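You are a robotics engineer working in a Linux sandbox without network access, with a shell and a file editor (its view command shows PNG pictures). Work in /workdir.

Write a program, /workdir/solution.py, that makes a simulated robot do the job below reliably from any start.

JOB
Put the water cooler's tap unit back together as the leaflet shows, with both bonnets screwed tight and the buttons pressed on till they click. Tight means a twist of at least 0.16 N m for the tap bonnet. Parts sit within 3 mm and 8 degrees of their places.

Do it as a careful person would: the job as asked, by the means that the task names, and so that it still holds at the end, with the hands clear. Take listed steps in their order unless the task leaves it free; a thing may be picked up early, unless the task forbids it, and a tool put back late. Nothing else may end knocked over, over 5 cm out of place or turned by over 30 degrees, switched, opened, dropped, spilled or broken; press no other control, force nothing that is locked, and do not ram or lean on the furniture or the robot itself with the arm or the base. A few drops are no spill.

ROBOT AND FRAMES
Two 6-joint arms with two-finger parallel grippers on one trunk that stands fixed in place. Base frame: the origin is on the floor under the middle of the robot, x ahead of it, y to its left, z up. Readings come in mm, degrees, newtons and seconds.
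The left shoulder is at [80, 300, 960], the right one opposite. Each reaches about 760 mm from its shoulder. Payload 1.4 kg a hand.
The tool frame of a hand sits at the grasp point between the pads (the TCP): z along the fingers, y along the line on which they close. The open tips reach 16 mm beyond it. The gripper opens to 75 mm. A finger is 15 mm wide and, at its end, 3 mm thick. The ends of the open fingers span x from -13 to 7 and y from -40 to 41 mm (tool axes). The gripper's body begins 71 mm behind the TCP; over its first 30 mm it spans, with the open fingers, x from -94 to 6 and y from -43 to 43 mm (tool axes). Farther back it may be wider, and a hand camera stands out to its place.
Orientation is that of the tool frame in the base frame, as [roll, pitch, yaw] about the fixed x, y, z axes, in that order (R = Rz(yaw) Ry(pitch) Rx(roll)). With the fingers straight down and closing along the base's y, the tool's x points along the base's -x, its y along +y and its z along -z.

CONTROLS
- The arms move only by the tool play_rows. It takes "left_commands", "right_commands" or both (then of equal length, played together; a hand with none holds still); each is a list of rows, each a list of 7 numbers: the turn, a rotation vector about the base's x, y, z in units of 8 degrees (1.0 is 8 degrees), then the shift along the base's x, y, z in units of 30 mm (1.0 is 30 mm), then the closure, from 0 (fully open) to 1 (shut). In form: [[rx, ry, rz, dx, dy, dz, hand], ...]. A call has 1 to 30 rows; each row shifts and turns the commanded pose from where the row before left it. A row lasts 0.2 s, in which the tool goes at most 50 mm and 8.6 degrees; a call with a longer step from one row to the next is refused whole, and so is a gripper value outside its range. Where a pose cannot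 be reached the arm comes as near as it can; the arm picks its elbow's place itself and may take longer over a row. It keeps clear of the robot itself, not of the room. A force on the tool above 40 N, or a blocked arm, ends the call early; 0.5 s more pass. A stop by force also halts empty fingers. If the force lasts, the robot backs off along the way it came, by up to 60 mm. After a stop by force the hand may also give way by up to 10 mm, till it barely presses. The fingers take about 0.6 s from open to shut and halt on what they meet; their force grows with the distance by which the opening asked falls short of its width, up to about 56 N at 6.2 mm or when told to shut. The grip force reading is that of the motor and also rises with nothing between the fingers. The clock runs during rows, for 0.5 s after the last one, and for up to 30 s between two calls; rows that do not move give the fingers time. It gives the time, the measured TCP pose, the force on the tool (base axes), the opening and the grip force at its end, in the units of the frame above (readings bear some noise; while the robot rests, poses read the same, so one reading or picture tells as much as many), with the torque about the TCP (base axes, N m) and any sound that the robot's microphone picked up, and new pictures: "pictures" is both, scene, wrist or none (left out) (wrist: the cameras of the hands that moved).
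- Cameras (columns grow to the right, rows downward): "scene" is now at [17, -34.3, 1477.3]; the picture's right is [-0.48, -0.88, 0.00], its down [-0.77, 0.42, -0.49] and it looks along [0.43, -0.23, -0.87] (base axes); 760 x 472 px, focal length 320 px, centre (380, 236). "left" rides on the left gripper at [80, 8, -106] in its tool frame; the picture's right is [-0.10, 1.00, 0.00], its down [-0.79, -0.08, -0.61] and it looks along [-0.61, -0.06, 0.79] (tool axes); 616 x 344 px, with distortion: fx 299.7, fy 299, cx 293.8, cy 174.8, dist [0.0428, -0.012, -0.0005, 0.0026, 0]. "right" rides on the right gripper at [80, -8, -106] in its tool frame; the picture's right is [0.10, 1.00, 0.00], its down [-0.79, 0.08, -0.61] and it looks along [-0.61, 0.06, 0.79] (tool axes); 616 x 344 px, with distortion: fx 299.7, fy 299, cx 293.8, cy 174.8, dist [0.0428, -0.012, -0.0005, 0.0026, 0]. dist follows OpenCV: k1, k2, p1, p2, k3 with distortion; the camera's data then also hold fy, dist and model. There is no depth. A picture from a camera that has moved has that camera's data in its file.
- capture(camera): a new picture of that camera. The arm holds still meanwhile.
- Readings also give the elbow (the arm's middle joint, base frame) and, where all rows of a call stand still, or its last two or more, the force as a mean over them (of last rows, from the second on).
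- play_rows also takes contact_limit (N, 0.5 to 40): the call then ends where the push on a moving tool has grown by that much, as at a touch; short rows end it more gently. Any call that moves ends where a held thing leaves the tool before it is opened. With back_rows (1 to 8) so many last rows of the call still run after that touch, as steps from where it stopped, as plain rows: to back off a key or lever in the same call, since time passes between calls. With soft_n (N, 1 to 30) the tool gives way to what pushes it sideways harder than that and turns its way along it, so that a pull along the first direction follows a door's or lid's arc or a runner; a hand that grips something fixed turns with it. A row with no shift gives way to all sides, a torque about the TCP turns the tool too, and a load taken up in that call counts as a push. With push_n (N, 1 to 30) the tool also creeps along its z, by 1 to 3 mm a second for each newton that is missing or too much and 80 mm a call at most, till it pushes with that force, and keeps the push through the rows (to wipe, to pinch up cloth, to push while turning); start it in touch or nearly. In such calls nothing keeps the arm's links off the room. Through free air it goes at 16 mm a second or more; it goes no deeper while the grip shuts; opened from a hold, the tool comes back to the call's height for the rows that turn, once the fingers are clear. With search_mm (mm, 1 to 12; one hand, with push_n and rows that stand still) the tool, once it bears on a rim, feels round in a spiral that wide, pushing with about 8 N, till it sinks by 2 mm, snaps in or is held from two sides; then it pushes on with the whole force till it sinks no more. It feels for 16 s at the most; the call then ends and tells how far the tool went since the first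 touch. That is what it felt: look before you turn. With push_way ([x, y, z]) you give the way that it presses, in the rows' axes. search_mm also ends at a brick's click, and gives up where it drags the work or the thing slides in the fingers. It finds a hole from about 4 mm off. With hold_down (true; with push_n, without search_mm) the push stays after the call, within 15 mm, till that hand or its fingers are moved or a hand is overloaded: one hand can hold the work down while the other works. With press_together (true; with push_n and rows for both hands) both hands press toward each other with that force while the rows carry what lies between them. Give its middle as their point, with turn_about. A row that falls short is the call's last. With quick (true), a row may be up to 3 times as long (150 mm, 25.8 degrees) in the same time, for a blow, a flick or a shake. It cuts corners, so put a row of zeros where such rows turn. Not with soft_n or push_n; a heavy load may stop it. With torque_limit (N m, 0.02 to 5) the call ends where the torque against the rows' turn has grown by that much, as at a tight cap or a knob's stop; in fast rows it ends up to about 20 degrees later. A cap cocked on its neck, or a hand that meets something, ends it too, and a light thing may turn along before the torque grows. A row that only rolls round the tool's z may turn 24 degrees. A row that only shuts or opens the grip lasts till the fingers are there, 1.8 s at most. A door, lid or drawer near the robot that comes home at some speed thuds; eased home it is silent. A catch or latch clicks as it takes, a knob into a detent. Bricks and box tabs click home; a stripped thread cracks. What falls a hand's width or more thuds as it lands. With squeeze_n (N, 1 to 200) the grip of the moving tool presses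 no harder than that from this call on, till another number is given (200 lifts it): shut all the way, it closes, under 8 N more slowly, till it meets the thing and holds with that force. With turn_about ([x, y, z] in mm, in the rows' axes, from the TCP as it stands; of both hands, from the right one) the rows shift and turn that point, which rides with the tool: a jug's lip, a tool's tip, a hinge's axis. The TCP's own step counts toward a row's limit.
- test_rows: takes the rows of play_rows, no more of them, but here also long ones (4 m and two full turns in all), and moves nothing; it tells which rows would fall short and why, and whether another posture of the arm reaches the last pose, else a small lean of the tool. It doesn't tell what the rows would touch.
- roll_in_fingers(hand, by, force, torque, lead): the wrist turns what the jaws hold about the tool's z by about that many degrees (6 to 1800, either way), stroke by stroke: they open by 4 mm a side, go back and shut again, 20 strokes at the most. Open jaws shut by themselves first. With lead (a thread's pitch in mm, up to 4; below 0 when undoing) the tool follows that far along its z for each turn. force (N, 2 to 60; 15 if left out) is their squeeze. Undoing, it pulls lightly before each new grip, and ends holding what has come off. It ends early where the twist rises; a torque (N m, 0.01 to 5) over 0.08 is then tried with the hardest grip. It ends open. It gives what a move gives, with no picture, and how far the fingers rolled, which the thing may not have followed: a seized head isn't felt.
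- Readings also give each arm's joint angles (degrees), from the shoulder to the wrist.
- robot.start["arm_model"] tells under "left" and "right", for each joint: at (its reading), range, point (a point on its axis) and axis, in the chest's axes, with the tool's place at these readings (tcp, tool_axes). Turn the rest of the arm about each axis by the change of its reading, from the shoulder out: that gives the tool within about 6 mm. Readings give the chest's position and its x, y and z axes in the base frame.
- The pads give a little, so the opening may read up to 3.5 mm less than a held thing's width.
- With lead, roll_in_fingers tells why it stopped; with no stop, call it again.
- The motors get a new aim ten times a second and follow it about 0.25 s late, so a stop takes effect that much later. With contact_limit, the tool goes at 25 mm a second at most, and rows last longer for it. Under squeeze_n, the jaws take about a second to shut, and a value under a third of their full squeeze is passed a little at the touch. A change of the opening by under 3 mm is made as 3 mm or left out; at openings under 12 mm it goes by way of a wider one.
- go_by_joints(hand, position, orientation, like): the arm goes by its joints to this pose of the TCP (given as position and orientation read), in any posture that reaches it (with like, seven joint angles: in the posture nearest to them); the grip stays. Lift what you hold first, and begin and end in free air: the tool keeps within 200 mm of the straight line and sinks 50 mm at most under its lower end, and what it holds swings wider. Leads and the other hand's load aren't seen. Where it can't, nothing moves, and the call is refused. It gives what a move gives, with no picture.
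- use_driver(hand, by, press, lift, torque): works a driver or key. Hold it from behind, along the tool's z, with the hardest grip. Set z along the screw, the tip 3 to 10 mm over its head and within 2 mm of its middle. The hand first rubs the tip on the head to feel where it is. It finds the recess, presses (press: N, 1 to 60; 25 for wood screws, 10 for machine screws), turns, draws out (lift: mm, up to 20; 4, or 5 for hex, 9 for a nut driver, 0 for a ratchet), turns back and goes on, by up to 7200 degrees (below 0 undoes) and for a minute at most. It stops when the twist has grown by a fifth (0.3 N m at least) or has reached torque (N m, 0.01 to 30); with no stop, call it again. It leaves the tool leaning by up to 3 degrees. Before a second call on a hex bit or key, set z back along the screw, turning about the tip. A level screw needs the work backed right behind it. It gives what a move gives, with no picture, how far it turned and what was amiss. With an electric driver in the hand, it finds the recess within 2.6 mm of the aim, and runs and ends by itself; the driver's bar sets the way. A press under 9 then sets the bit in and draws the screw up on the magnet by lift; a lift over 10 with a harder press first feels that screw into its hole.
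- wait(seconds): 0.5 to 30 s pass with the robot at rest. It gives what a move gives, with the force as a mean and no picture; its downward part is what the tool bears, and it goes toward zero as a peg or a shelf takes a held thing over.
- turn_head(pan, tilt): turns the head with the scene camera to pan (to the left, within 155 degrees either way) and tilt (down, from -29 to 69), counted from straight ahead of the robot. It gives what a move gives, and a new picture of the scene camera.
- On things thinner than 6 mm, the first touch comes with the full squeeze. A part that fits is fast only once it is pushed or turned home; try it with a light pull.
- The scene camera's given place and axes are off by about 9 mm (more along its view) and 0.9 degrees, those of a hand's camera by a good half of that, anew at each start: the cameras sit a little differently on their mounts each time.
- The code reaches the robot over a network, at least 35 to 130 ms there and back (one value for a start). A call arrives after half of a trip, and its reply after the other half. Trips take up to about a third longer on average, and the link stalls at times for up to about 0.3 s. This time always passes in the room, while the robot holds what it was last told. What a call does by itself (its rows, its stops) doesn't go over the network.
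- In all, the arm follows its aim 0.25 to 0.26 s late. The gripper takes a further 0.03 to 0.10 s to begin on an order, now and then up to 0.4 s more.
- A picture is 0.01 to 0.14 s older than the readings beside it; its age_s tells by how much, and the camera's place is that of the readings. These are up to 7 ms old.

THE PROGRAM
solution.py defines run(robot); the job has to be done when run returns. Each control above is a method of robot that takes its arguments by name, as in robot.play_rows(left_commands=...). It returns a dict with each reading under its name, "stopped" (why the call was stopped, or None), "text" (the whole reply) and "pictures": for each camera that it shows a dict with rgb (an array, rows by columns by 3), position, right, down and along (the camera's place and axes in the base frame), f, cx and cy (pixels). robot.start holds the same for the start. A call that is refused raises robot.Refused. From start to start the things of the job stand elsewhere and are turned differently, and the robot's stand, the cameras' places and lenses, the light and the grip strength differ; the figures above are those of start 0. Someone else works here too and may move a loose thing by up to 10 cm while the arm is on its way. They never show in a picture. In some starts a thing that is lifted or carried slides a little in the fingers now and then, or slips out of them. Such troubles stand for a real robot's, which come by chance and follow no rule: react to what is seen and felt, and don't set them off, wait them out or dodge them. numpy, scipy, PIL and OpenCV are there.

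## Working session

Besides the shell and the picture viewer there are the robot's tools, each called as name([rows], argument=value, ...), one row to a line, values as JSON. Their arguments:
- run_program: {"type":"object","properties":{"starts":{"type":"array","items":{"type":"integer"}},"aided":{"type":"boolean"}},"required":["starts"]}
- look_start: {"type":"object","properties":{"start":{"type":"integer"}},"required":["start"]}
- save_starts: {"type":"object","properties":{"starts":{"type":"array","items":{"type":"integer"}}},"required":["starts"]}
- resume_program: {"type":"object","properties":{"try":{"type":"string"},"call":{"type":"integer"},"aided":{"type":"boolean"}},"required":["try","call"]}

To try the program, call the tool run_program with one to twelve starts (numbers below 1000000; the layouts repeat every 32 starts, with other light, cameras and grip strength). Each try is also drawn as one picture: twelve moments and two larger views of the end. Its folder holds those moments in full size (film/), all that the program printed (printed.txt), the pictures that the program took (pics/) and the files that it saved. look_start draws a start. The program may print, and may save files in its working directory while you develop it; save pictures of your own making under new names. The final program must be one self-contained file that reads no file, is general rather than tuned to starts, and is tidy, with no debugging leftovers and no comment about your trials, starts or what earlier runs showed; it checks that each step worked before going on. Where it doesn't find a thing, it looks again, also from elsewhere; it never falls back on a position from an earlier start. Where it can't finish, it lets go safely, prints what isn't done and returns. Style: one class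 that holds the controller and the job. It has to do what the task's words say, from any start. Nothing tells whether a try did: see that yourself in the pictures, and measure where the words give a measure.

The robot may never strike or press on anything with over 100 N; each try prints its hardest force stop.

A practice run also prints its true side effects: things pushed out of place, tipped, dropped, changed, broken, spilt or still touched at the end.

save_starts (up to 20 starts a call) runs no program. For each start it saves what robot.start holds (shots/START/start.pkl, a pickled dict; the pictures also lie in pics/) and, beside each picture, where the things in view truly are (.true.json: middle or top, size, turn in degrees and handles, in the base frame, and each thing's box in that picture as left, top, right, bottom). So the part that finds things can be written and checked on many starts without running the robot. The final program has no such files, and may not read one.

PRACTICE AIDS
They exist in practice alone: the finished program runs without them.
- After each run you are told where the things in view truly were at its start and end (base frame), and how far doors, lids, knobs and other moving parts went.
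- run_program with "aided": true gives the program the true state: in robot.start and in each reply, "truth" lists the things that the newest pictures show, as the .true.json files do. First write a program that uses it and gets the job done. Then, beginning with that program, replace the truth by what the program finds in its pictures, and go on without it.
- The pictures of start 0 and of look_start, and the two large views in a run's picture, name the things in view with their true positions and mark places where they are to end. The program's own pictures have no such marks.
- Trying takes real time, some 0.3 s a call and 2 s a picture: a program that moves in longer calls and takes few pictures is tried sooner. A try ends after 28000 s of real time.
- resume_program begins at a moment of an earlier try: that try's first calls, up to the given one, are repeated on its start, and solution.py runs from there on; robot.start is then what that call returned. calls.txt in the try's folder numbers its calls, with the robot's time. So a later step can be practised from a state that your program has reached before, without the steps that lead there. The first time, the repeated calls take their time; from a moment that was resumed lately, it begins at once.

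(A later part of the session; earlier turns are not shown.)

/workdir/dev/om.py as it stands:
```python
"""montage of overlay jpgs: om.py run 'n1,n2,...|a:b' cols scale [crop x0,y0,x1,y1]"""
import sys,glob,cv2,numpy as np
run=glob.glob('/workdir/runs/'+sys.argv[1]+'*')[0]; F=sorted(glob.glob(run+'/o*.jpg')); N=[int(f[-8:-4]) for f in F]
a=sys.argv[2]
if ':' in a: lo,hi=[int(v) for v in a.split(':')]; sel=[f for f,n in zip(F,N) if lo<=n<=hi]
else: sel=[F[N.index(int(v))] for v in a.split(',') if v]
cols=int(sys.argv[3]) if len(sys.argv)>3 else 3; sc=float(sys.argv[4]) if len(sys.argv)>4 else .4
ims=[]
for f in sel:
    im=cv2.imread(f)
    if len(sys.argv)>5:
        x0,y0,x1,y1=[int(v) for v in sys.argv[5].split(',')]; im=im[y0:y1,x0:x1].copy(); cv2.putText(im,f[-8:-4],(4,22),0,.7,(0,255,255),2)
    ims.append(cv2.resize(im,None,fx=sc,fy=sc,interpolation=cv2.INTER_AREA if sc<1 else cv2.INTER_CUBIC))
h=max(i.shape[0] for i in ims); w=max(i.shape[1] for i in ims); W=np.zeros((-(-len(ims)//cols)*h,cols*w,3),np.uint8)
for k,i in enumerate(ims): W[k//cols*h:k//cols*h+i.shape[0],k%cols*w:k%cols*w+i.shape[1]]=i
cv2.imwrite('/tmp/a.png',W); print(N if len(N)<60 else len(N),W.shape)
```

```bash
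cd /workdir; cat src/f_job.py
```

```text
    # ------------------------------------------------------------ looking

    def observe(self, hand, target, prefer, ranges=(220, 290, 370), room=30, keep_clear=()):
        """Brings a hand's camera to see the target clear of the fingers, along a line that prefer rates high."""
        if hand.opening < 70:
            self.set_opening(hand, 75)
        obstacles, points = np.array([*self.obstacles(hand), *keep_clear]), self.hand_points(hand.opening)
        camera, options = self.local(hand.camera), []
        ray = camera[:3, :3] @ unit(np.array([0, -0.18, 1]))
        for distance, lean, swing in product(ranges, range(-24, 61, 12), range(-60, 61, 15)):
            axes = tool_axes(azimuth(target - hand.shoulder) + swing * DEG, lean * DEG)
            frame = pose(axes, target - carry(axes, camera[:3, 3] + distance * ray))
            joints = backward(self.base(hand), frame)
            if self.spare(hand, joints, frame) > 4:
                ease = 1 - 0.05 * joints[4] ** 2 - 0.05 * joints[5] ** 2 - max(55 - joints[2] / DEG, 0) / 100
                options.append((prefer(carry(axes, ray)) * ease / distance ** 0.7, frame, joints))
        failures = 0
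        for _, frame, joints in sorted(options, key=lambda option: -option[0]):
            sight = np.linspace((frame @ camera)[:3, 3], target, 60)[:-8]
            if distances(obstacles, sight).min() > 4 and self.clearance(hand, joints, points, obstacles, 70) > room:
                failures += 1
                if self.travel(hand, frame) or failures == 3:
                    break
        return failures and np.abs(self.miss(hand, frame, PAD)[3:]).max() < 30

    def recheck(self, view, thing, others=()):
        """Fits a thing where it should be and, if that fits badly, where it may have slid to."""
        need, before = self.least_support(thing), (self.state, self.doubt.copy())
        support = self.fit(view, [thing, *others], need)
        if not 0 <= support < need + 0.25:
            return support
        after, (self.state, self.doubt) = (self.state, self.doubt), before
        if thing is self.unit:
            self.loosen(thing, (0, 0, 3), (5, 5, 0))
            drift = view.camera.parent.states[6:12]
            self.doubt[drift, drift] += (2 * DRIFT) ** 2 * view.camera.parent.arm
        elif thing.parent.arm:
            self.loosen(thing, (2, 8, 2), (4, 0.4, 4), PAD)
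        elif thing.parent is self.unit:
            self.loosen(thing, (6, 6, 2), (2, 2, 4))
        else:
            self.loosen(thing, (0, 0, 10), (8, 8, 0), carry(self.local(thing), thing.model.middle))
        need = max(support, need) + 0.12
        wider = self.fit(view, [thing, *others], need, 2)
        if wider < need:
            self.state, self.doubt = after
        return wider if wider >= need else support

    @staticmethod
    def least_support(thing):
        return 0.35 if thing.name in ('pan', 'spring') else 0.5

    def study(self, hand, *parts):
        """Takes a picture and places the camera by the unit and mat. The view tells which parts it found."""
        view = self.look(hand.camera)
        if hand.opening > 4 and not hand.held:
            self.fit(view, hand.fingers)
        self.recheck(view, self.unit, [self.mat])
        view.seen = [self.recheck(view, part) >= self.least_support(part) for part in parts]
        return view

    def look_from_head(self):
        for hand in self.hands:
            self.park(hand)
        return self.open_view('scene', self.take_reply(self.robot.turn_head(pan=0, tilt=58))['pictures']['scene'])

    def look_down(self, target, ranges):
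        """Charted pictures, one or none, of a place on the table from above."""
        for hand in sorted(self.hands, key=lambda hand: -hand.side * target[1]):
            self.park(self.other(hand))
            if not hand.held and self.observe(hand, target, lambda ray: ray[2] ** 2, ranges):
                return [self.chart(self.study(hand))]
        return []

    def calibrate(self, hand):
        """Learns an arm's errors from pictures of the unit."""
        good = 0
        for x, y, slope in ((-60, 40, 0.6), (0, 0, 0.85), (-40, 90, 0.5), (-100, 0, 0.8), (-60, -40, 0.7)):
            target = carry(self.where(self.unit), [x, y * hand.side, 70])
            if self.observe(hand, target, lambda ray: 1 - abs(ray[2] + slope), (310, 380), 35 if good else 60):
                view = self.look(hand.camera)
                self.fit(view, hand.fingers)
                good += self.fit(view, [self.unit, self.mat], 0.76, 12) >= 0.76
                if good == 2:
                    return
        self.insist(good, f'the {hand.name} camera did not find the unit')

    def survey(self):
        """Finds the unit, the arms' errors and the parts."""
        for _ in range(3):
            overview = self.look_from_head()
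            if self.find_mat(overview):
                break
        self.loosen(self.mat, 0, (6, 6, 0))
        views = []
        for hand in self.hands:
            self.calibrate(hand)
            for x, y in SURVEY_SPOTS:
                views += self.look_down(carry(self.where(self.mat), [x, y * hand.side, 10]), (310, 380))
            self.park(hand)
        views.append(self.overview())
        for part in self.parts:
            merit, place = self.locate(views, part, RESTS[part.kind][:1])
            if part.kind == 'bonnet' or merit < (1 if part.kind == 'grille' else 1.6):
                views += self.look_down(place, (210, 260, 320))
                self.locate(views, part, RESTS[part.kind][:1])

    def overview(self):
        view = self.look_from_head()
        self.recheck(view, self.unit, [self.mat])
        return self.chart(view)

    def hunt(self, part):
        """Looks for a part from more and more places, beginning where it was last seen."""
        mat, last, views = self.where(self.mat), self.where(part)[:3, 3], [self.overview()]
        spots = [carry(mat, [x, y * side, 10]) for x, y in SURVEY_SPOTS + SPARE_SPOTS for side in (1, -1)]
        spots = sorted([last * [1, 1, 0] + (TABLE + 10) * Z, *spots], key=lambda spot: np.linalg.norm(spot - last))
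        for first in range(0, len(spots), 3):
            for spot in spots[first:first + 3]:
                views += self.look_down(spot, (310, 380))
            merit, place = self.locate(views, part, RESTS[part.kind])
            if merit > 0.7:
                views += self.look_down(place, (210, 260, 320))
                if self.locate(views, part, RESTS[part.kind])[0] > 1:
                    return
        part.known = False

    # ------------------------------------------------------------ taking and laying down

    def approach(self, hand, part, hold, opening):
        """Brings the open fingers round a part, looking at it on the way."""
        def goal(distance):
            return self.backed_off(self.where(part) @ hold, distance)

        self.park(self.other(hand))
        self.set_opening(hand, opening)
        self.insist(self.travel(hand, goal(75)) or self.travel(hand, goal(50)), f'found no way to the {part.name}')
        planned = goal(0)
        for distance in (30, 8, 0):
            if part.parent is self.mat:
                self.loosen(part, 0, (0.5, 0.5, 0))
            if not self.study(hand, part).seen[0] and distance == 30 and part.parent is self.mat:
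                part.known = False
            self.insist(part.known and np.linalg.norm((goal(0) - planned)[:3, 3]) < 10, f'the {part.name} has moved')
            self.insist(not distance or self.glide(hand, goal(distance)), f'the way to the {part.name} is blocked')
            self.settle(hand, goal(distance), PAD, (2, 2, 2, 1.5, 1.5, 1.5) if distance else (1.5, 1.5, 1.5, 0.8, 0.8, 0.8), 5)
        self.insist(np.abs(self.miss(hand, goal(0), PAD)[3:]).max() < 3, f'the hand did not reach the {part.name}')

    def grips(self, hand, width):
        return max(width - 4.5, 1) < hand.opening < width + 2

    def shut(self, hand, part, grasp):
        self.set_opening(hand, 0, squeeze_n=SQUEEZE[part.kind])
        if not self.grips(hand, grasp.width) or SQUEEZE[part.kind] < 200:
            self.set_opening(hand, 0)
        if not self.grips(hand, grasp.width):
            self.set_opening(hand, grasp.width + 2 * GAP)
            self.insist(False, f'the fingers missed the {part.name}')

    def take(self, move):
        hand, part, grasp = move.hand, move.part, move.grasp
        self.approach(hand, part, move.spin @ grasp.hold, grasp.width + 2 * GAP)
        self.shut(hand, part, grasp)
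        off = inverse(self.where(hand)) @ self.where(part) @ move.spin @ grasp.hold
        centred = pose(turn(Y * rotation_vector(off)[1]), carry(off, PAD) * [1, 0, 1]) @ shift(*-PAD)
        self.put(part, hand, self.where(hand) @ centred @ inverse(grasp.hold), (0.7, 1.5, 0.7), (0.6, 0.25, 0.6), PAD)
        hand.held, hand.move = part, move
        self.carry_on(move, self.glide(hand, shift(z=20) @ self.where(hand)))
        self.glide(hand, self.backed_off(self.where(hand), 30))
        self.carry_on(move, True)
        self.study(hand, part)

    def carry_on(self, move, arrived):
        """Checks a stage of a carry, and allows for a little sliding in the fingers."""
        self.insist(self.grips(move.hand, move.grasp.width), f'the {move.part.name} slipped out')
        self.insist(arrived, f'the way with the {move.part.name} is blocked')
        self.loosen(move.part, (0.2, 1, 0.2), (0.4, 0.05, 0.4), PAD)

    def destination(self, move):
        """Where the part is to go. A seat follows the part that it rests on or slides over."""
        if move.side is None:
            return self.where(self.mat) @ move.target
        frame = shift(*move.offset)
        if move.guide:
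            guide = self.local(move.guide)
            top = carry(guide, Z * move.guide.model.corners[:, 2].max())
            frame = frame @ shift(top[0], top[1] - move.side * TAP_SPACING) @ turn(Z * azimuth(guide[:3, 0]) * (not move.side))
        return self.where(self.unit) @ frame @ move.target

    def goal(self, move, height):
        return shift(z=height) @ self.destination(move) @ inverse(self.local(move.part))

    def foot(self, move):
        return self.local(move.part)[:3, 3]

    def height(self, move):
        return self.where(move.part)[2, 3] - self.destination(move)[2, 3]

    def release(self, move, frame, parent, turns, shifts):
        """Opens the fingers round a part that is then expected at frame, and draws back."""
        hand = move.hand
        self.put(move.part, parent, frame, turns, shifts)
        hand.held = None
        self.set_opening(hand, move.grasp.width + 2 * GAP - 2)
        self.insist(self.glide(hand, self.backed_off(self.where(hand), 50)), 'the hand did not get clear')

    def lay_down(self, move):
        hand, part = move.hand, move.part
        self.park(self.other(hand))
        self.carry_on(move, self.travel(hand, self.goal(move, 40)))
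        self.study(hand, part)
        self.carry_on(move, self.glide(hand, self.goal(move, 10)))
        self.study(hand, part)
        self.settle(hand, self.goal(move, 4), PAD, (1.5, 1.5, 3, 3, 3, 1), 4)
        self.lower(move, -0.5, 3)
        level = self.destination(move)
        self.release(move, shift(*(self.where(part) - level)[:2, 3]) @ level, self.mat, (0, 0, 3), (2, 2, 0.2))
        self.study(hand, part)

    # ------------------------------------------------------------ seating

    def watch(self, move):
        """Looks at the held part and its seat with both hands' cameras. Returns whether one saw the part."""
        parts = [move.part, move.guide] if move.guide else [move.part]
        return any([self.study(hand, *parts).seen[0] for hand in (move.hand, self.other(move.hand))])

    def post_observer(self, move):
        hand, target = move.hand, self.destination(move)[:3, 3] + Z * min(SEATS[move.part.kind][1], 30)
        across, steep = unit(carry(self.where(hand), PAD) - self.where(hand.camera)[:3, 3]), not move.side
        keep_clear = [bounds(self.goal(move, 0), piece.corners) for piece in PALM.pieces + STALK.pieces]
        self.observe(self.other(hand), target, lambda ray: (1 - (ray @ across) ** 2) * np.hypot(*ray[:2]) ** 0.5
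                     * (min(-ray[2], 0.7) if steep else 1), keep_clear=keep_clear)

    def align(self, move, height, rounds=2):
        allowed = (1, 1, 0.3, 0.4, 0.4, 1.2) if move.part.model.radius > 50 else (1.5, 1.5, 8, 0.35, 0.35, 1.2)
        for _ in range(rounds):
            self.watch(move)
            self.settle(move.hand, self.goal(move, height), self.foot(move), allowed)

    def lower(self, move, height, play=0.5):
        """Sinks the part in short steps, which keeps the push light, till it is at height or sinks no more."""
        allowed, stalls = (2, 2, 0.5 if move.part.model.radius > 50 else 8, play, play, 1.2), 0
        while stalls < 2 and self.height(move) > height + 0.6:
            before = self.height(move)
            self.nudge(move.hand, self.goal(move, max(before - 6, height - 1 - stalls)), self.foot(move), allowed, learn=0)
            self.insist(self.grips(move.hand, move.grasp.width), f'the {move.part.name} slipped out')
            stalls = stalls + 1 if self.height(move) > before - 0.7 else 0

    def mate(self, move):
        """Brings a held part home, trying again a little aside where it stays on a rim."""
        hand, part, depth = move.hand, move.part, SEATS[move.part.kind][1]
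        self.park(self.other(hand))
        self.carry_on(move, self.travel(hand, self.goal(move, depth + 25)))
        self.study(hand, part)
        self.carry_on(move, self.glide(hand, self.goal(move, depth + 8)))
        self.post_observer(move)
        for aside in ((0, 0), (0, 0), (0.8, 0), (-0.8, 0), (0, 0.8), (0, -0.8)):
            move.offset, self.sounds = np.array([*aside, 0]), ''
            self.align(move, depth + 3)
            if part.kind == 'bonnet':
                self.lower(move, 20, 1)
                self.align(move, 19, 1)
                self.lower(move, 12)
                self.settle(hand, self.goal(move, 12), self.foot(move), (1, 1, 8, 0.4, 0.4, 2), 3)
            self.lower(move, 0)
            for force in PRESSES.get(part.kind, ()):
                if 'snap' not in self.sounds:
                    self.press(hand, force, self.foot(move))
            self.let_up(hand)
            self.loosen(self.unit, (0, 0, 0.2), (0.3, 0.3, 0))
            self.carry_on(move, True)
            self.watch(move)
            if 'snap' in self.sounds if part.kind == 'button' else self.height(move) < HOME[part.kind]:
                return
            self.carry_on(move, self.glide(hand, shift(z=depth + 6 - self.height(move)) @ self.where(hand), learn=0))
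        self.insist(False, f'the {part.name} did not go home')

    def misplacement(self, part, side):
        """How far a part is from its seat: sideways and upward in mm, and its tilt in degrees."""
        off = inverse(self.where(self.unit) @ seat(part.kind, side)) @ self.where(part)
        middle = carry(off, part.model.middle) - part.model.middle
        return np.array([np.hypot(*middle[:2]), middle[2], np.arccos(min(off[2, 2], 1)) / DEG])

    def leave_seated(self, move):
        """Lets go of a part on its seat and checks that it sits."""
        part, frame = move.part, self.where(self.unit) @ seat(move.part.kind, move.side)
        big = part.model.radius > 50
        self.release(move, frame, self.unit, (2, 1.5, 0.5) if big else (3, 3, 0), (0.8, 0.8, 1.5))
        seen = self.watch(move)
        if not seen:
            self.observe(move.hand, frame[:3, 3] + 15 * Z, lambda ray: 1 - abs(ray[2] + 0.6))
            part.known = self.study(move.hand, part).seen[0]
        self.insist(part.known, f'the {part.name} fell off its seat')
        self.insist((self.misplacement(part, move.side) < SITS[part.kind]).all(), f'the {part.name} sits askew')

    # ------------------------------------------------------------ screwing

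    def twist(self, hand, part, angle, step, force, limit):
        """Turns the gripped bonnet clockwise, pressing it down. Gives the angle reached and whether it jammed."""
        axis, start = shift(*self.where(part)[:3, 3]), self.where(hand)
        path = [backward(self.base(hand), axis @ turn(-Z * turned) @ inverse(axis) @ start)
                for turned in np.linspace(0, angle, int(np.ceil(angle / DEG / step - 0.01)) + 1)]
        self.insist(not np.isnan(path).any(), 'the turn is out of reach')
        self.press(hand, force, PAD)
        bends = np.array([self.bend(hand, joints, force, PAD) for joints in path[1:]])
        done = self.follow(hand, path[1:], learn=0, lead=bends, torque_limit=limit)
        self.let_up(hand)
        return -rotation_vector(self.where(hand) @ inverse(start))[2], not done

    def start_thread(self, move):
        """Gives the bonnet its first turn as far as there is room, then lets go."""
        hand, part = move.hand, move.part
        self.park(self.other(hand))
        axis, obstacles, angle = shift(*self.where(part)[:3, 3]), self.obstacles(hand), 0
        while angle < 60 * DEG and self.rate_pose(hand, axis @ turn(-Z * (angle + 10 * DEG)) @ inverse(axis) @ self.where(hand),
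                                                  STROKE_OPENING, obstacles):
            angle += 10 * DEG
        if angle:
            self.twist(hand, part, angle, 2, 4, 0.2)
        self.release(move, self.where(self.unit) @ shift(z=7) @ seat('bonnet', move.side), self.unit, (1, 1, 0), (0.4, 0.4, 2))

    def screw(self, part, side):
        """Turns a bonnet down stroke by stroke, till a fresh grip can't turn it any farther."""
        hand, grasp, first, last = self.plan_strokes(part)

        def tool(spin):
            return shift(*self.where(part)[:3, 3]) @ turn(Z * spin) @ grasp.hold

        self.approach(hand, part, inverse(self.where(part)) @ tool(first), STROKE_OPENING)
        jammed, total = False, 0
        while total < 5.5 * 2 * np.pi:
            self.shut(hand, part, grasp)
            yaw = azimuth(self.local(self.unit)[:3, 0])
            if jammed:
                turned, tight = self.twist(hand, part, 12 * DEG, 0.6, 8, 0.28)
            else:
                turned, tight = self.twist(hand, part, first - last, 3, 6, 0.18)
            total += max(turned, 20 * DEG)
            self.set_opening(hand, STROKE_OPENING)
            self.loosen(self.unit, (0, 0, 1.5 if jammed or tight else 0.3), (0.4, 0.4, 0), carry(self.local(self.unit), self.local(part)[:3, 3]))
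            self.loosen(part, 0, (0, 0, 0.5))
            if jammed or tight:
                self.study(hand, part)
            dragged = yaw - azimuth(self.local(self.unit)[:3, 0]) > 2 * DEG
            if (jammed and tight or dragged) and self.misplacement(part, side)[1] < 1.5:
                self.insist(self.glide(hand, self.backed_off(self.where(hand), 50)), 'the hand did not get clear')
                return
            jammed = tight and not jammed
            now = azimuth((self.where(hand) @ inverse(grasp.hold))[:3, 0])
            back = [backward(self.base(hand), tool(spin)) for spin in np.linspace(now, first, int(abs(first - now) / DEG / 6) + 2)[1:]]
            self.insist(not np.isnan(back).any() and self.follow(hand, back), 'the way round the bonnet is blocked')
            self.study(hand, part)
            self.settle(hand, tool(first), PAD, (1.5, 1.5, 5, 0.8, 0.8, 1.5), 3)
        self.insist(False, 'the bonnet does not get tight')

    # ------------------------------------------------------------ the job

    def recover(self):
        """After trouble: lays down what is still held and gets both hands clear."""
        for hand in self.hands:
            if hand.held and not self.grips(hand, hand.move.grasp.width):
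                self.put(hand.held, self.mat, self.where(hand.held), 0, 0)
                hand.held.known, hand.held = False, None
            joints = self.true_joints(hand)
            if self.clearance(hand, joints, self.hand_points(hand.opening, hand.held), self.obstacles(hand)) < 15:
                self.glide(hand, shift(z=30) @ self.where(hand) if hand.held else self.backed_off(self.where(hand), 45), learn=0)
        for hand in self.hands:
            if hand.held:
                part, key = hand.held, (hand.name, hand.move.number)
                stops = (self.best_move(part, {key: (20, np.eye(4))}, self.ways_to_take(part, frame)) for frame in self.free_rests(part))
                stop = next(filter(None, stops), None)
                self.insist(stop, f'found no place to lay the {part.name} down')
                self.lay_down(stop)

    def advance(self, name, side):
        """Makes one carry of a step. Returns whether the step is then done."""
        started = self.placed.get((name, side))
        if not started:
            parts = [part for part in self.parts if part.name == name and not any(part is other for other in self.placed.values())]
            for part in parts:
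                if not part.known:
                    self.hunt(part)
            parts = [part for part in parts if part.parent is self.unit and part.known] or [part for part in parts if part.known]
            self.insist(parts, f'the {name} is not to be seen')
            for hand in self.hands:
                self.park(hand)
            move = self.plan(parts, side)
            self.take(move)
            if move.side is None:
                self.lay_down(move)
                return False
            move.guide = self.placed.get((GUIDES.get(move.part.kind), side))
            self.mate(move)
            self.start_thread(move) if name == 'bonnet' else self.leave_seated(move)
            self.placed[name, side] = move.part
        if name == 'bonnet':
            self.screw(self.placed[name, side], side)
        return True

    def install(self, name, side):
        for _ in range(10):
            try:
                self.recover()
                if self.advance(name, side):
                    return True
            except (RuntimeError, self.robot.Refused) as trouble:
                print(f'{name}: {trouble}; trying again')
        return False

    def __init__(self, robot):
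        self.robot, self.placed = robot, {}
        self.set_up_beliefs(robot.start)
        self.set_up_motion(robot.start)

    def run(self):
        self.survey()
        self.assemble(STEPS)

    def assemble(self, steps):
        for number, (name, side) in enumerate(steps):
            if not self.install(name, side):
                print('Not done:', ', '.join(name for name, _ in steps[number:]))
                break
        else:
            print('The tap unit is assembled.')
        self.recover()
        for hand in self.hands:
            self.park(hand)
```

```bash
cd /workdir; cat runs/023_start8/dev.txt | cut -c1-220; echo ------; cat runs/023_start8/printed.txt | head -30
```

```text
 > calibrate #3
 #9 l unit:0.95 
 #11 l unit:1.00 
 #13 l unit:0.95 
 #15 l unit:0.89 
 > calibrate #16
 #22 r unit:0.96 
 #24 r unit:1.00 
 #26 r unit:0.99 
 #28 r unit:0.90 
 locate 9 2.4 blue button@mat [  8.  271.4   0. ] ax[0. 0.] y0.0 TRUE d[0.1 0.3 0.4] tilt 0
 locate 9 2.8 seal@mat [ 80.6 277.4   0. ] ax[0. 0.] y0.0 TRUE d[-0.3  0.3 -0.1] tilt 0
 locate 9 2.1 seal@mat [-156.6 -246.5    0. ] ax[0. 0.] y0.0 TRUE d[-0.6 -0.6 -0.1] tilt 0
 locate 9 2.1 float@mat [ -91.3 -313.9    0. ] ax[0. 0.] y0.0 TRUE d[-0.3 -1.  -0.1] tilt 0
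 locate 9 2.0 grille@mat [-158.6 -105.2   10. ] ax[0. 0.] y0.0 TRUE d[-0.6 -0.3 -0.5] tilt 0
 locate 9 2.1 pan@mat [-194.   110.1    0. ] ax[0. 0.] y-1.3 TRUE d[-1.9  1.  -0.2] tilt 0
 locate 9 2.2 bonnet@mat [-150.8  302.9   17.4] ax[12. 56.] y77.9 TRUE d[-0.9 -0.7  0.4] tilt 90
 #32 l unit:1.00 
 locate 10 2.2 bonnet@mat [-150.8  302.9   17.4] ax[12. 56.] y77.9 TRUE d[-0.9 -0.4  0.4] tilt 90
 locate 10 2.2 bonnet@mat [ -29.8 -236.5   17.4] ax[41.3 39.7] y43.9 TRUE d[-0.2 -0.4  0.4] tilt 90
 #36 r unit:0.98 
 locate 11 2.2 bonnet@mat [ -29.8 -236.6   17.4] ax[41.3 39.7] y43.9 TRUE d[-0.4 -0.2  0.4] tilt 90
 locate 11 2.8 plunger@mat [-104.7  228.8    0. ] ax[0. 0.] y0.0 TRUE d[-0.8  1.2  0.5] tilt 0
 locate 11 2.8 plunger@mat [ -95.9 -174.6    0. ] ax[0. 0.] y0.0 TRUE d[-0.1 -0.2  0.5] tilt 0
 locate 11 2.2 grey button@mat [ -85.3 -101.2    0. ] ax[0. 0.] y0.0 TRUE d[-0.5  0.2  0.4] tilt 0
 locate 11 2.2 spring@mat [-94.7  48.1   0.2] ax[0. 0.] y0.0 TRUE d[-36.8 -81.5   0.8] tilt 0
 locate 11 2.2 spring@mat [-58.  131.5   0.2] ax[0. 0.] y0.0 TRUE d[-0.1  1.9  0.8] tilt 0
 CHECKPOINT pan0 call 36 t 93.4 cpu 14
 PLAN pan 0 right grasp 59 lean 20 rating 18.4 to [-1.4  0.  21.2] [-0.3 -0.   1. ] 1s
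 > take #37
  #41 r unit:0.99 pan:0.86 pan@mat [-193.2  109.6    0.1] ax[0. 0.] y-1.5 TRUE d[-1.1  1.2 -0.1] tilt 0
  #43 r unit:1.00 pan:0.79 pan@mat [-193.   109.7    0.2] ax[0. 0.] y-1.3 TRUE d[-1.   1.3 -0.1] tilt 0
  #45 r unit:1.00 pan:0.69 pan@mat [-192.8  110.1    0.1] ax[0. 0.] y-1.3 TRUE d[-0.8  1.7 -0.1] tilt 0
  settle 5 [-1.2  0.3  0.  -0.5 -0.  -0.4] 
  #54 r unit:0.97 pan:0.82 pan@right [-192.7  102.8   42.5] ax[0.1 1.7] y-1.5 TRUE d[2.3 1.9 1.3] tilt 1
 > mate #54
  #57 r unit:0.85 pan:0.63 pan@right [-3.8  4.2 50.4] ax[-17.2  -0.6] y0.2 TRUE d[ 1.6  3.7 -0.4] tilt 18
  #60 r unit:0.88 pan:0.68 pan@right [-1.1  1.3 36.1] ax[-17.7  -0.1] y0.1 TRUE d[ 1.1  3.9 -0.8] tilt 18
  #61 l unit:0.80 pan:0.34 pan:0.53 pan@right [-2.3  0.8 37.3] ax[-18.4  -1. ] y-0.6 TRUE d[-0.5  3.   0.4] tilt 18
  settle 7 [-0.5  0.9 -0.2 -0.2 -0.2  0.2] 
  #69 r unit:0.95 pan:0.51 pan:0.70 pan@right [ 0.6  0.8 30.1] ax[-16.8   1. ] y0.2 TRUE d[-0.2  3.5  0.3] tilt 18
  #70 l unit:0.81 pan:0.48 pan:0.59 pan@right [-0.1 -0.6 31. ] ax[-15.5   0.9] y0.3 TRUE d[-0.6  2.   1.3] tilt 18
  settle 7 [-1.3 -1.2 -0.1  0.1 -0.   1.3] 
  nudge #78 [-1.4 -1.1 -0.1 -1.1 -0.2 -2. ] h 3.7 F[-0.2  0.   0.6] T[ 0.04  0.02 -0.02] op 2.2
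  nudge #79 [-1.3 -1.2  0.1 -1.2  0.2 -3.1] h 2.1 F[-0.7 -0.9  1.6] T[-0.11  0.01 -0.03] op 2.2
  nudge #80 [-1.4 -1.1 -0.1 -0.4 -0.9 -3.7] h 2.7 F[1.3 0.4 0.1] T[-0.06  0.03 -0.01] op 2.2
  nudge #81 [-1.1 -0.9 -0.3 -1.6 -0.5 -4.5] h 2.5 F[ 0.2 -0.2 -0.8] T[-0.08  0.02  0.02] op 2.2
  #83 r unit:0.95 pan:0.67 pan@right [-0.4  1.3 23.5] ax[-16.5  -1.2] y0.1 TRUE d[-0.9  1.5 -0.2] tilt 20
  #84 l unit:0.79 pan:0.45 pan:0.52 pan@right [-0.4  1.2 23.5] ax[-16.6  -1.3] y0.1 TRUE d[-0.9  1.3 -0.3] tilt 20
 > leave_seated #84
  #87 r unit:0.83 pan:0.52 pan:0.56 pan@unit [-0.5  0.5 11.6] ax[0.8 0.4] y0.3 TRUE d[ 0.7  1.1 -0.7] tilt 0
  #88 l unit:0.84 pan:0.53 pan:0.58 pan@unit [-0.5  0.3 11.7] ax[0.9 0.4] y0.4 TRUE d[ 0.6  0.9 -0.6] tilt 0
 CHECKPOINT float0 call 88 t 162.8 cpu 19
 PLAN float 0 right grasp 7 lean 53 rating 17.1 to [-0.1  0.  15.6] [-0.1 -0.   1. ] 2s
 > take #93
  #96 r unit:0.78 floa:0.95 float@mat [ -89.5 -314.     0.1] ax[0. 0.] y0.1 TRUE d[ 1.2 -0.7 -0. ] tilt 0
  settle 1 [ 0.   0.5 -0.3 -0.9  0.4 -0.9] 
  #99 r unit:0.78 floa:0.98 float@mat [ -89.3 -313.7    0.1] ax[0. 0.] y0.1 TRUE d[ 1.3 -0.5 -0. ] tilt 0
  settle 1 [-0.3 -0.3  0.6  0.6 -0.   0.8] 
  #102 r unit:0.83 floa:0.93 float@mat [ -89.3 -313.6    0.2] ax[0. 0.] y0.1 TRUE d[ 1.4 -0.4  0. ] tilt 0
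  settle 3 [-0.1  0.9  0.8 -0.4  0.4  0.1] 
  #110 r unit:0.83 floa:0.96 float@right [-100.1 -317.9   47.8] ax[-1.1  0. ] y20.0 TRUE d[ 2.4  0.2 -0.4] tilt 1
 > mate #110
  #114 r unit:0.93 floa:0.95 float@right [-3.  -1.5 44.7] ax[-6.   1.4] y-9.7 TRUE d[ 0.5 -0.1 -0.5] tilt 6
  #117 r unit:0.72 unit:0.82 floa:0.86 pan:0.73 float@right [-3.3  0.4 26. ] ax[-5.6  0.2] y-9.4 TRUE d[ 0.3 -0.5 -1.2] tilt 5
  #118 l unit:0.84 floa:0.59 floa:0.94 pan:0.48 pan:0.61 float@right [-4.4  0.  27.6] ax[-4.5  1.1] y-9.3 TRUE d[-0.7 -0.8  0.4] tilt 5
  settle 2 [-0.3 -0.2  1.2  0.2 -0.1  0.3] 
  #121 r unit:0.74 unit:0.93 floa:0.58 floa:1.00 pan:0.66 float@right [-1.  -0.8 21.4] ax[-6.5  0.1] y-13.0 TRUE d[ 0.8 -0.5 -0.8] tilt 7
  #122 l unit:0.70 unit:0.82 floa:0.90 pan:0.59 pan:0.68 float@right [-1.1 -2.3 21.4] ax[-6.7  0.7] y-11.9 TRUE d[-1.3 -0.6 -0.8] tilt 7
  settle 5 [-0.2 -0.   1.   0.3 -0.1  1.1] 
  nudge #128 [ 0.1  0.3  0.7 -0.6 -1.1 -3.3] h 3.1 F[-1.1 -1.3  1.2] T[-0.02 -0.02 -0.03] op 8.4
  nudge #129 [-0.4  0.4  1.8 -0.4 -0.1 -1.8] h 0.8 F[-1.2 -0.6  0.8] T[-0.01  0.01  0.01] op 8.4
  nudge #130 [-0.   0.3  1.3 -0.6 -0.1 -2.1] h 1.1 F[ 1.1  0.  -1.4] T[ 0.03 -0.01 -0.01] op 8.4
  nudge #131 [-0.3  0.2  1.4  0.2 -1.  -2.8] h 0.8 F[-1.  -2.   1.5] T[-0.01 -0.02  0.01] op 8.4
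  #133 r unit:0.60 unit:0.85 floa:1.00 pan:0.95 float@right [-0.7  1.8 16.7] ax[-4.  -0.3] y-12.9 TRUE d[-0.7  0.3 -0.5] tilt 7
  #134 l unit:0.81 floa:0.61 floa:0.79 pan:0.52 pan:0.58 float@right [-1.4  0.5 18.1] ax[-6.9  0.8] y-12.2 TRUE d[-0.3 -0.5  0.8] tilt 7
 > leave_seated #134
  #137 r unit:0.97 floa:0.98 pan:0.52 pan:0.55 float@unit [ 0.2  0.7 16.2] ax[-1.1  0.5] y0.0 TRUE d[0.5 1.  0. ] tilt 0
  #138 l unit:0.81 floa:0.72 floa:0.80 pan:0.62 float@unit [-0.3  0.7 16.3] ax[-1.3  0.6] y0.0 TRUE d[-0.1  0.7  0.2] tilt 0
  TROUBLE #138 the float sits askew
 TROUBLE #141 found no way to grasp the float and seat it
 TROUBLE #141 found no way to grasp the float and seat it
------
the float sits askew
found no way to grasp the float and seat it
found no way to grasp the float and seat it
calls 141 cpu 29
```

```bash
cd /workdir; cat runs/023_start0/dev.txt | cut -c1-200 | tail -50; echo ------; cat runs/023_start31/dev.txt | cut -c1-200
```

```text
 #26 r unit:0.99 
 #28 r unit:0.93 
 #30 r unit:0.90 
 locate 9 2.9 blue button@mat [ 11.2 318.7   0. ] ax[0. 0.] y0.0 TRUE d[0.2 0.  0.4] tilt 0
 locate 9 3.0 seal@mat [-28.7 225.9   0. ] ax[0. 0.] y0.0 TRUE d[ 0.2  0.3 -0.1] tilt 0
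 locate 9 2.3 seal@mat [-187.8 -265.4    0. ] ax[0. 0.] y0.0 TRUE d[-0.2  0.  -0.1] tilt 0
 locate 9 2.3 float@mat [ -86.6 -116.8    0. ] ax[0. 0.] y0.0 TRUE d[ 0.1 -0.4 -0.1] tilt 0
 locate 9 1.5 grille@mat [-159.3 -105.4   10. ] ax[0. 0.] y0.0 TRUE d[-0.6  0.  -0.5] tilt 0
 locate 9 2.5 pan@mat [-141.3  153.9    0. ] ax[0. 0.] y144.0 TRUE d[ 0.6  1.3 -0.2] tilt 0
 locate 9 1.6 bonnet@mat [  35.2 -212.5   17.4] ax[57.2 -3.9] y-3.9 TRUE d[ 0.8 -0.7  0.4] tilt 90
 #34 r unit:0.97 
 locate 10 1.6 bonnet@mat [  35.2 -212.5   17.4] ax[57.2 -3.9] y-3.9 TRUE d[ 0.8 -0.6  0.4] tilt 90
 locate 10 0.9 ('bonnet', array([644.5,  33. , 757.4]))
 #38 l unit:0.92 
 locate 11 0.8 ('bonnet', array([323.1,  66.2, 757.4]))
 locate 11 2.7 plunger@mat [-221.1 -224.1    0. ] ax[0. 0.] y0.0 TRUE d[ 0.5 -0.7  0.5] tilt 0
 locate 11 2.5 plunger@mat [-88.  277.2   0. ] ax[0. 0.] y0.0 TRUE d[0.8 0.6 0.5] tilt 0
 locate 11 2.1 grey button@mat [ -63.1 -257.4    0. ] ax[0. 0.] y0.0 TRUE d[ 0.5 -0.   0.4] tilt 0
 locate 11 2.0 spring@mat [ -93.9 -164.1    0.2] ax[0. 0.] y0.0 TRUE d[  43.8 -441.7    0.8] tilt 0
 locate 11 3.3 spring@mat [-136.3  277.3    0.2] ax[0. 0.] y0.0 TRUE d[ 1.5 -0.3  0.8] tilt 0
 CHECKPOINT pan0 call 38 t 104.2 cpu 22
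 PLAN pan 0 left grasp 8 lean 52 rating 20.6 to [-0.2  0.  15.2] [-0.1 -0.   1. ] 1s
 > take #40
  #44 l unit:0.74 unit:0.71 pan:0.56 pan:0.78 pan@mat [-140.9  151.     0. ] ax[0. 0.] y144.7 TRUE d[ 0.9 -1.5 -0.2] tilt 0
  settle 1 [-0.2  0.3 -0.3  1.4 -1.   0.6] 
  #47 l unit:0.66 unit:0.69 pan:0.57 pan:0.85 pan@mat [-143.   153.1    0. ] ax[0. 0.] y144.3 TRUE d[-1.2  0.5 -0.2] tilt 0
  settle 1 [-0.1  0.1 -0.4 -0.5 -0.2  0.6] 
  #50 l unit:0.59 unit:0.53 pan:0.64 pan@mat [-143.   153.3    0.1] ax[0. 0.] y144.4 TRUE d[-1.3  0.7 -0.1] tilt 0
  settle 5 [-0.3  0.1  0.  -0.1  0.3 -0.3] 
  #59 l unit:0.72 unit:0.77 pan:0.86 pan@left [-159.5  162.    31.6] ax[ 0.8 -1.8] y-35.3 TRUE d[ 2.4 -0.9  0.4] tilt 2
 > mate #59
  #62 l unit:0.62 unit:0.67 pan:0.79 pan@left [-3.   1.6 41.4] ax[-3.2 -1.1] y-0.2 TRUE d[ 3.1 -0.1  2.1] tilt 5
  #65 l unit:0.61 unit:0.64 pan:0.80 pan@left [-3.2  1.7 24.2] ax[-4.6 -1.2] y-0.2 TRUE d[ 2.6 -0.1  1.9] tilt 6
  #66 r unit:0.81 pan:0.54 pan:0.68 pan@left [-6.2  1.4 22.8] ax[-3.6 -1. ] y-2.0 TRUE d[-0.3 -0.2  0.5] tilt 6
  settle 8 [ 1.  -1.3  0.2 -0.2 -1.2 -0.3] FAIL
  #75 l unit:0.46 unit:0.63 pan:0.66 pan@left [-0.1 -0.7 23.7] ax[-4.4  0.4] y-0.5 TRUE d[ 0.8  2.6 -0.6] tilt 7
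  #76 r unit:0.81 pan:0.63 pan@left [-0.4 -0.4 23.7] ax[-4.5  0.5] y-0.4 TRUE d[ 0.4  0.9 -0.5] tilt 7
  settle 8 [ 0.8 -1.2  0.1  2.3 -0.3  2.7] FAIL
  nudge #85 [ 0.9 -0.2 -0.2 -1.2 -0.1 -4.2] h 4.5 F[-0.2  0.3 -0.3] T[ 0.09  0.05 -0.02] op 2.2
  nudge #86 [ 1.  -0.4  0.1  0.1  1.  -1.8] h 0.8 F[-0.5  1.7  0.7] T[0.1  0.05 0.  ] op 2.2
  nudge #87 [ 0.6 -0.3 -0.  -0.4  0.1 -1.9] h 0.9 F[-0.3 -0.5 -0.9] T[ 0.05  0.03 -0.04] op 2.2
  nudge #88 [ 1.  -0.4 -0.1 -0.8  0.3 -2.8] h 0.8 F[-0.1  0.  -0.4] T[0.1  0.03 0.01] op 2.2
  #90 l unit:0.81 pan:0.78 pan@left [ 1.9  0.3 17.4] ax[-5.7  0.8] y0.3 TRUE d[-0.5  0.5 -1. ] tilt 8
  #91 r unit:0.83 pan:0.66 pan@left [ 2.3  0.4 17.5] ax[-5.8  0.8] y0.4 TRUE d[-0.2  0.6 -0.8] tilt 8
 > leave_seated #91
  #94 l unit:0.71 unit:0.76 pan:0.62 pan@unit [-0.1  0.1 15.3] ax[-3.9 -0.1] y0.0 TRUE d[-2.1  0.1  0. ] tilt 6
  #95 r unit:0.79 pan:0.46 pan:0.68 pan@unit [ 1.9 -0.8 16. ] ax[-4.6  0.3] y-0.4 TRUE d[-0.3 -0.8  0.7] tilt 6
  TROUBLE #95 the pan sits askew
 TROUBLE #98 found no way to grasp the pan and seat it
 TROUBLE #98 found no way to grasp the pan and seat it
------
 > calibrate #3
 #11 r unit:0.95 
 travel right False [ 280. -480. 1040.] 0s
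 TROUBLE #11 the right hand did not get out of the way
 Traceback (most recent call last):
  File "solution.py", line 1849, in guarded
    try: f()
         ~^^
  File "solution.py", line 1858, in go
    j.survey()
    ~~~~~~~~^^
  File "solution.py", line 1399, in survey
    views += self.look_down(carry(self.where(self.mat), [x, y * hand.side, 10]), (310, 380))
             ~~~~~~~~~~~~~~^^^^^^^^^^^^^^^^^^^^^^^^^^^^^^^^^^^^^^^^^^^^^^^^^^^^^^^^^^^^^^^^^
  File "solution.py", line 1370, in look_down
    self.park(self.other(hand))
    ~~~~~~~~~^^^^^^^^^^^^^^^^^^
  File "solution.py", line 1049, in park
    self.insist(self.travel(hand, frame), f'the {hand.name} hand did not get out of the way')
    ~~~~~~~~~~~^^^^^^^^^^^^^^^^^^^^^^^^^^^^^^^^^^^^^^^^^^^^^^^^^^^^^^^^^^^^^^^^^^^^^^^^^^^^^^
  File "solution.py", line 1823, in insist
    super().insist(c,trouble)
    ~~~~~~~~~~~~~~^^^^^^^^^^^
  File "solution.py", line 1044, in insist
    raise RuntimeError(trouble)
RuntimeError: the right hand did not get out of the way
```

```bash
cd /workdir; export OMP_NUM_THREADS=1; rm -f /tmp/a.png; python3 dev/om.py 023_start8 121,122,133,134,137,138 2 0.7
```

```text
[3, 5, 7, 9, 11, 13, 15, 18, 20, 22, 24, 26, 28, 30, 32, 36, 41, 43, 45, 54, 57, 60, 61, 69, 70, 83, 84, 87, 88, 96, 99, 102, 110, 114, 117, 118, 121, 122, 133, 134, 137, 138] (1446, 1724, 3)
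```

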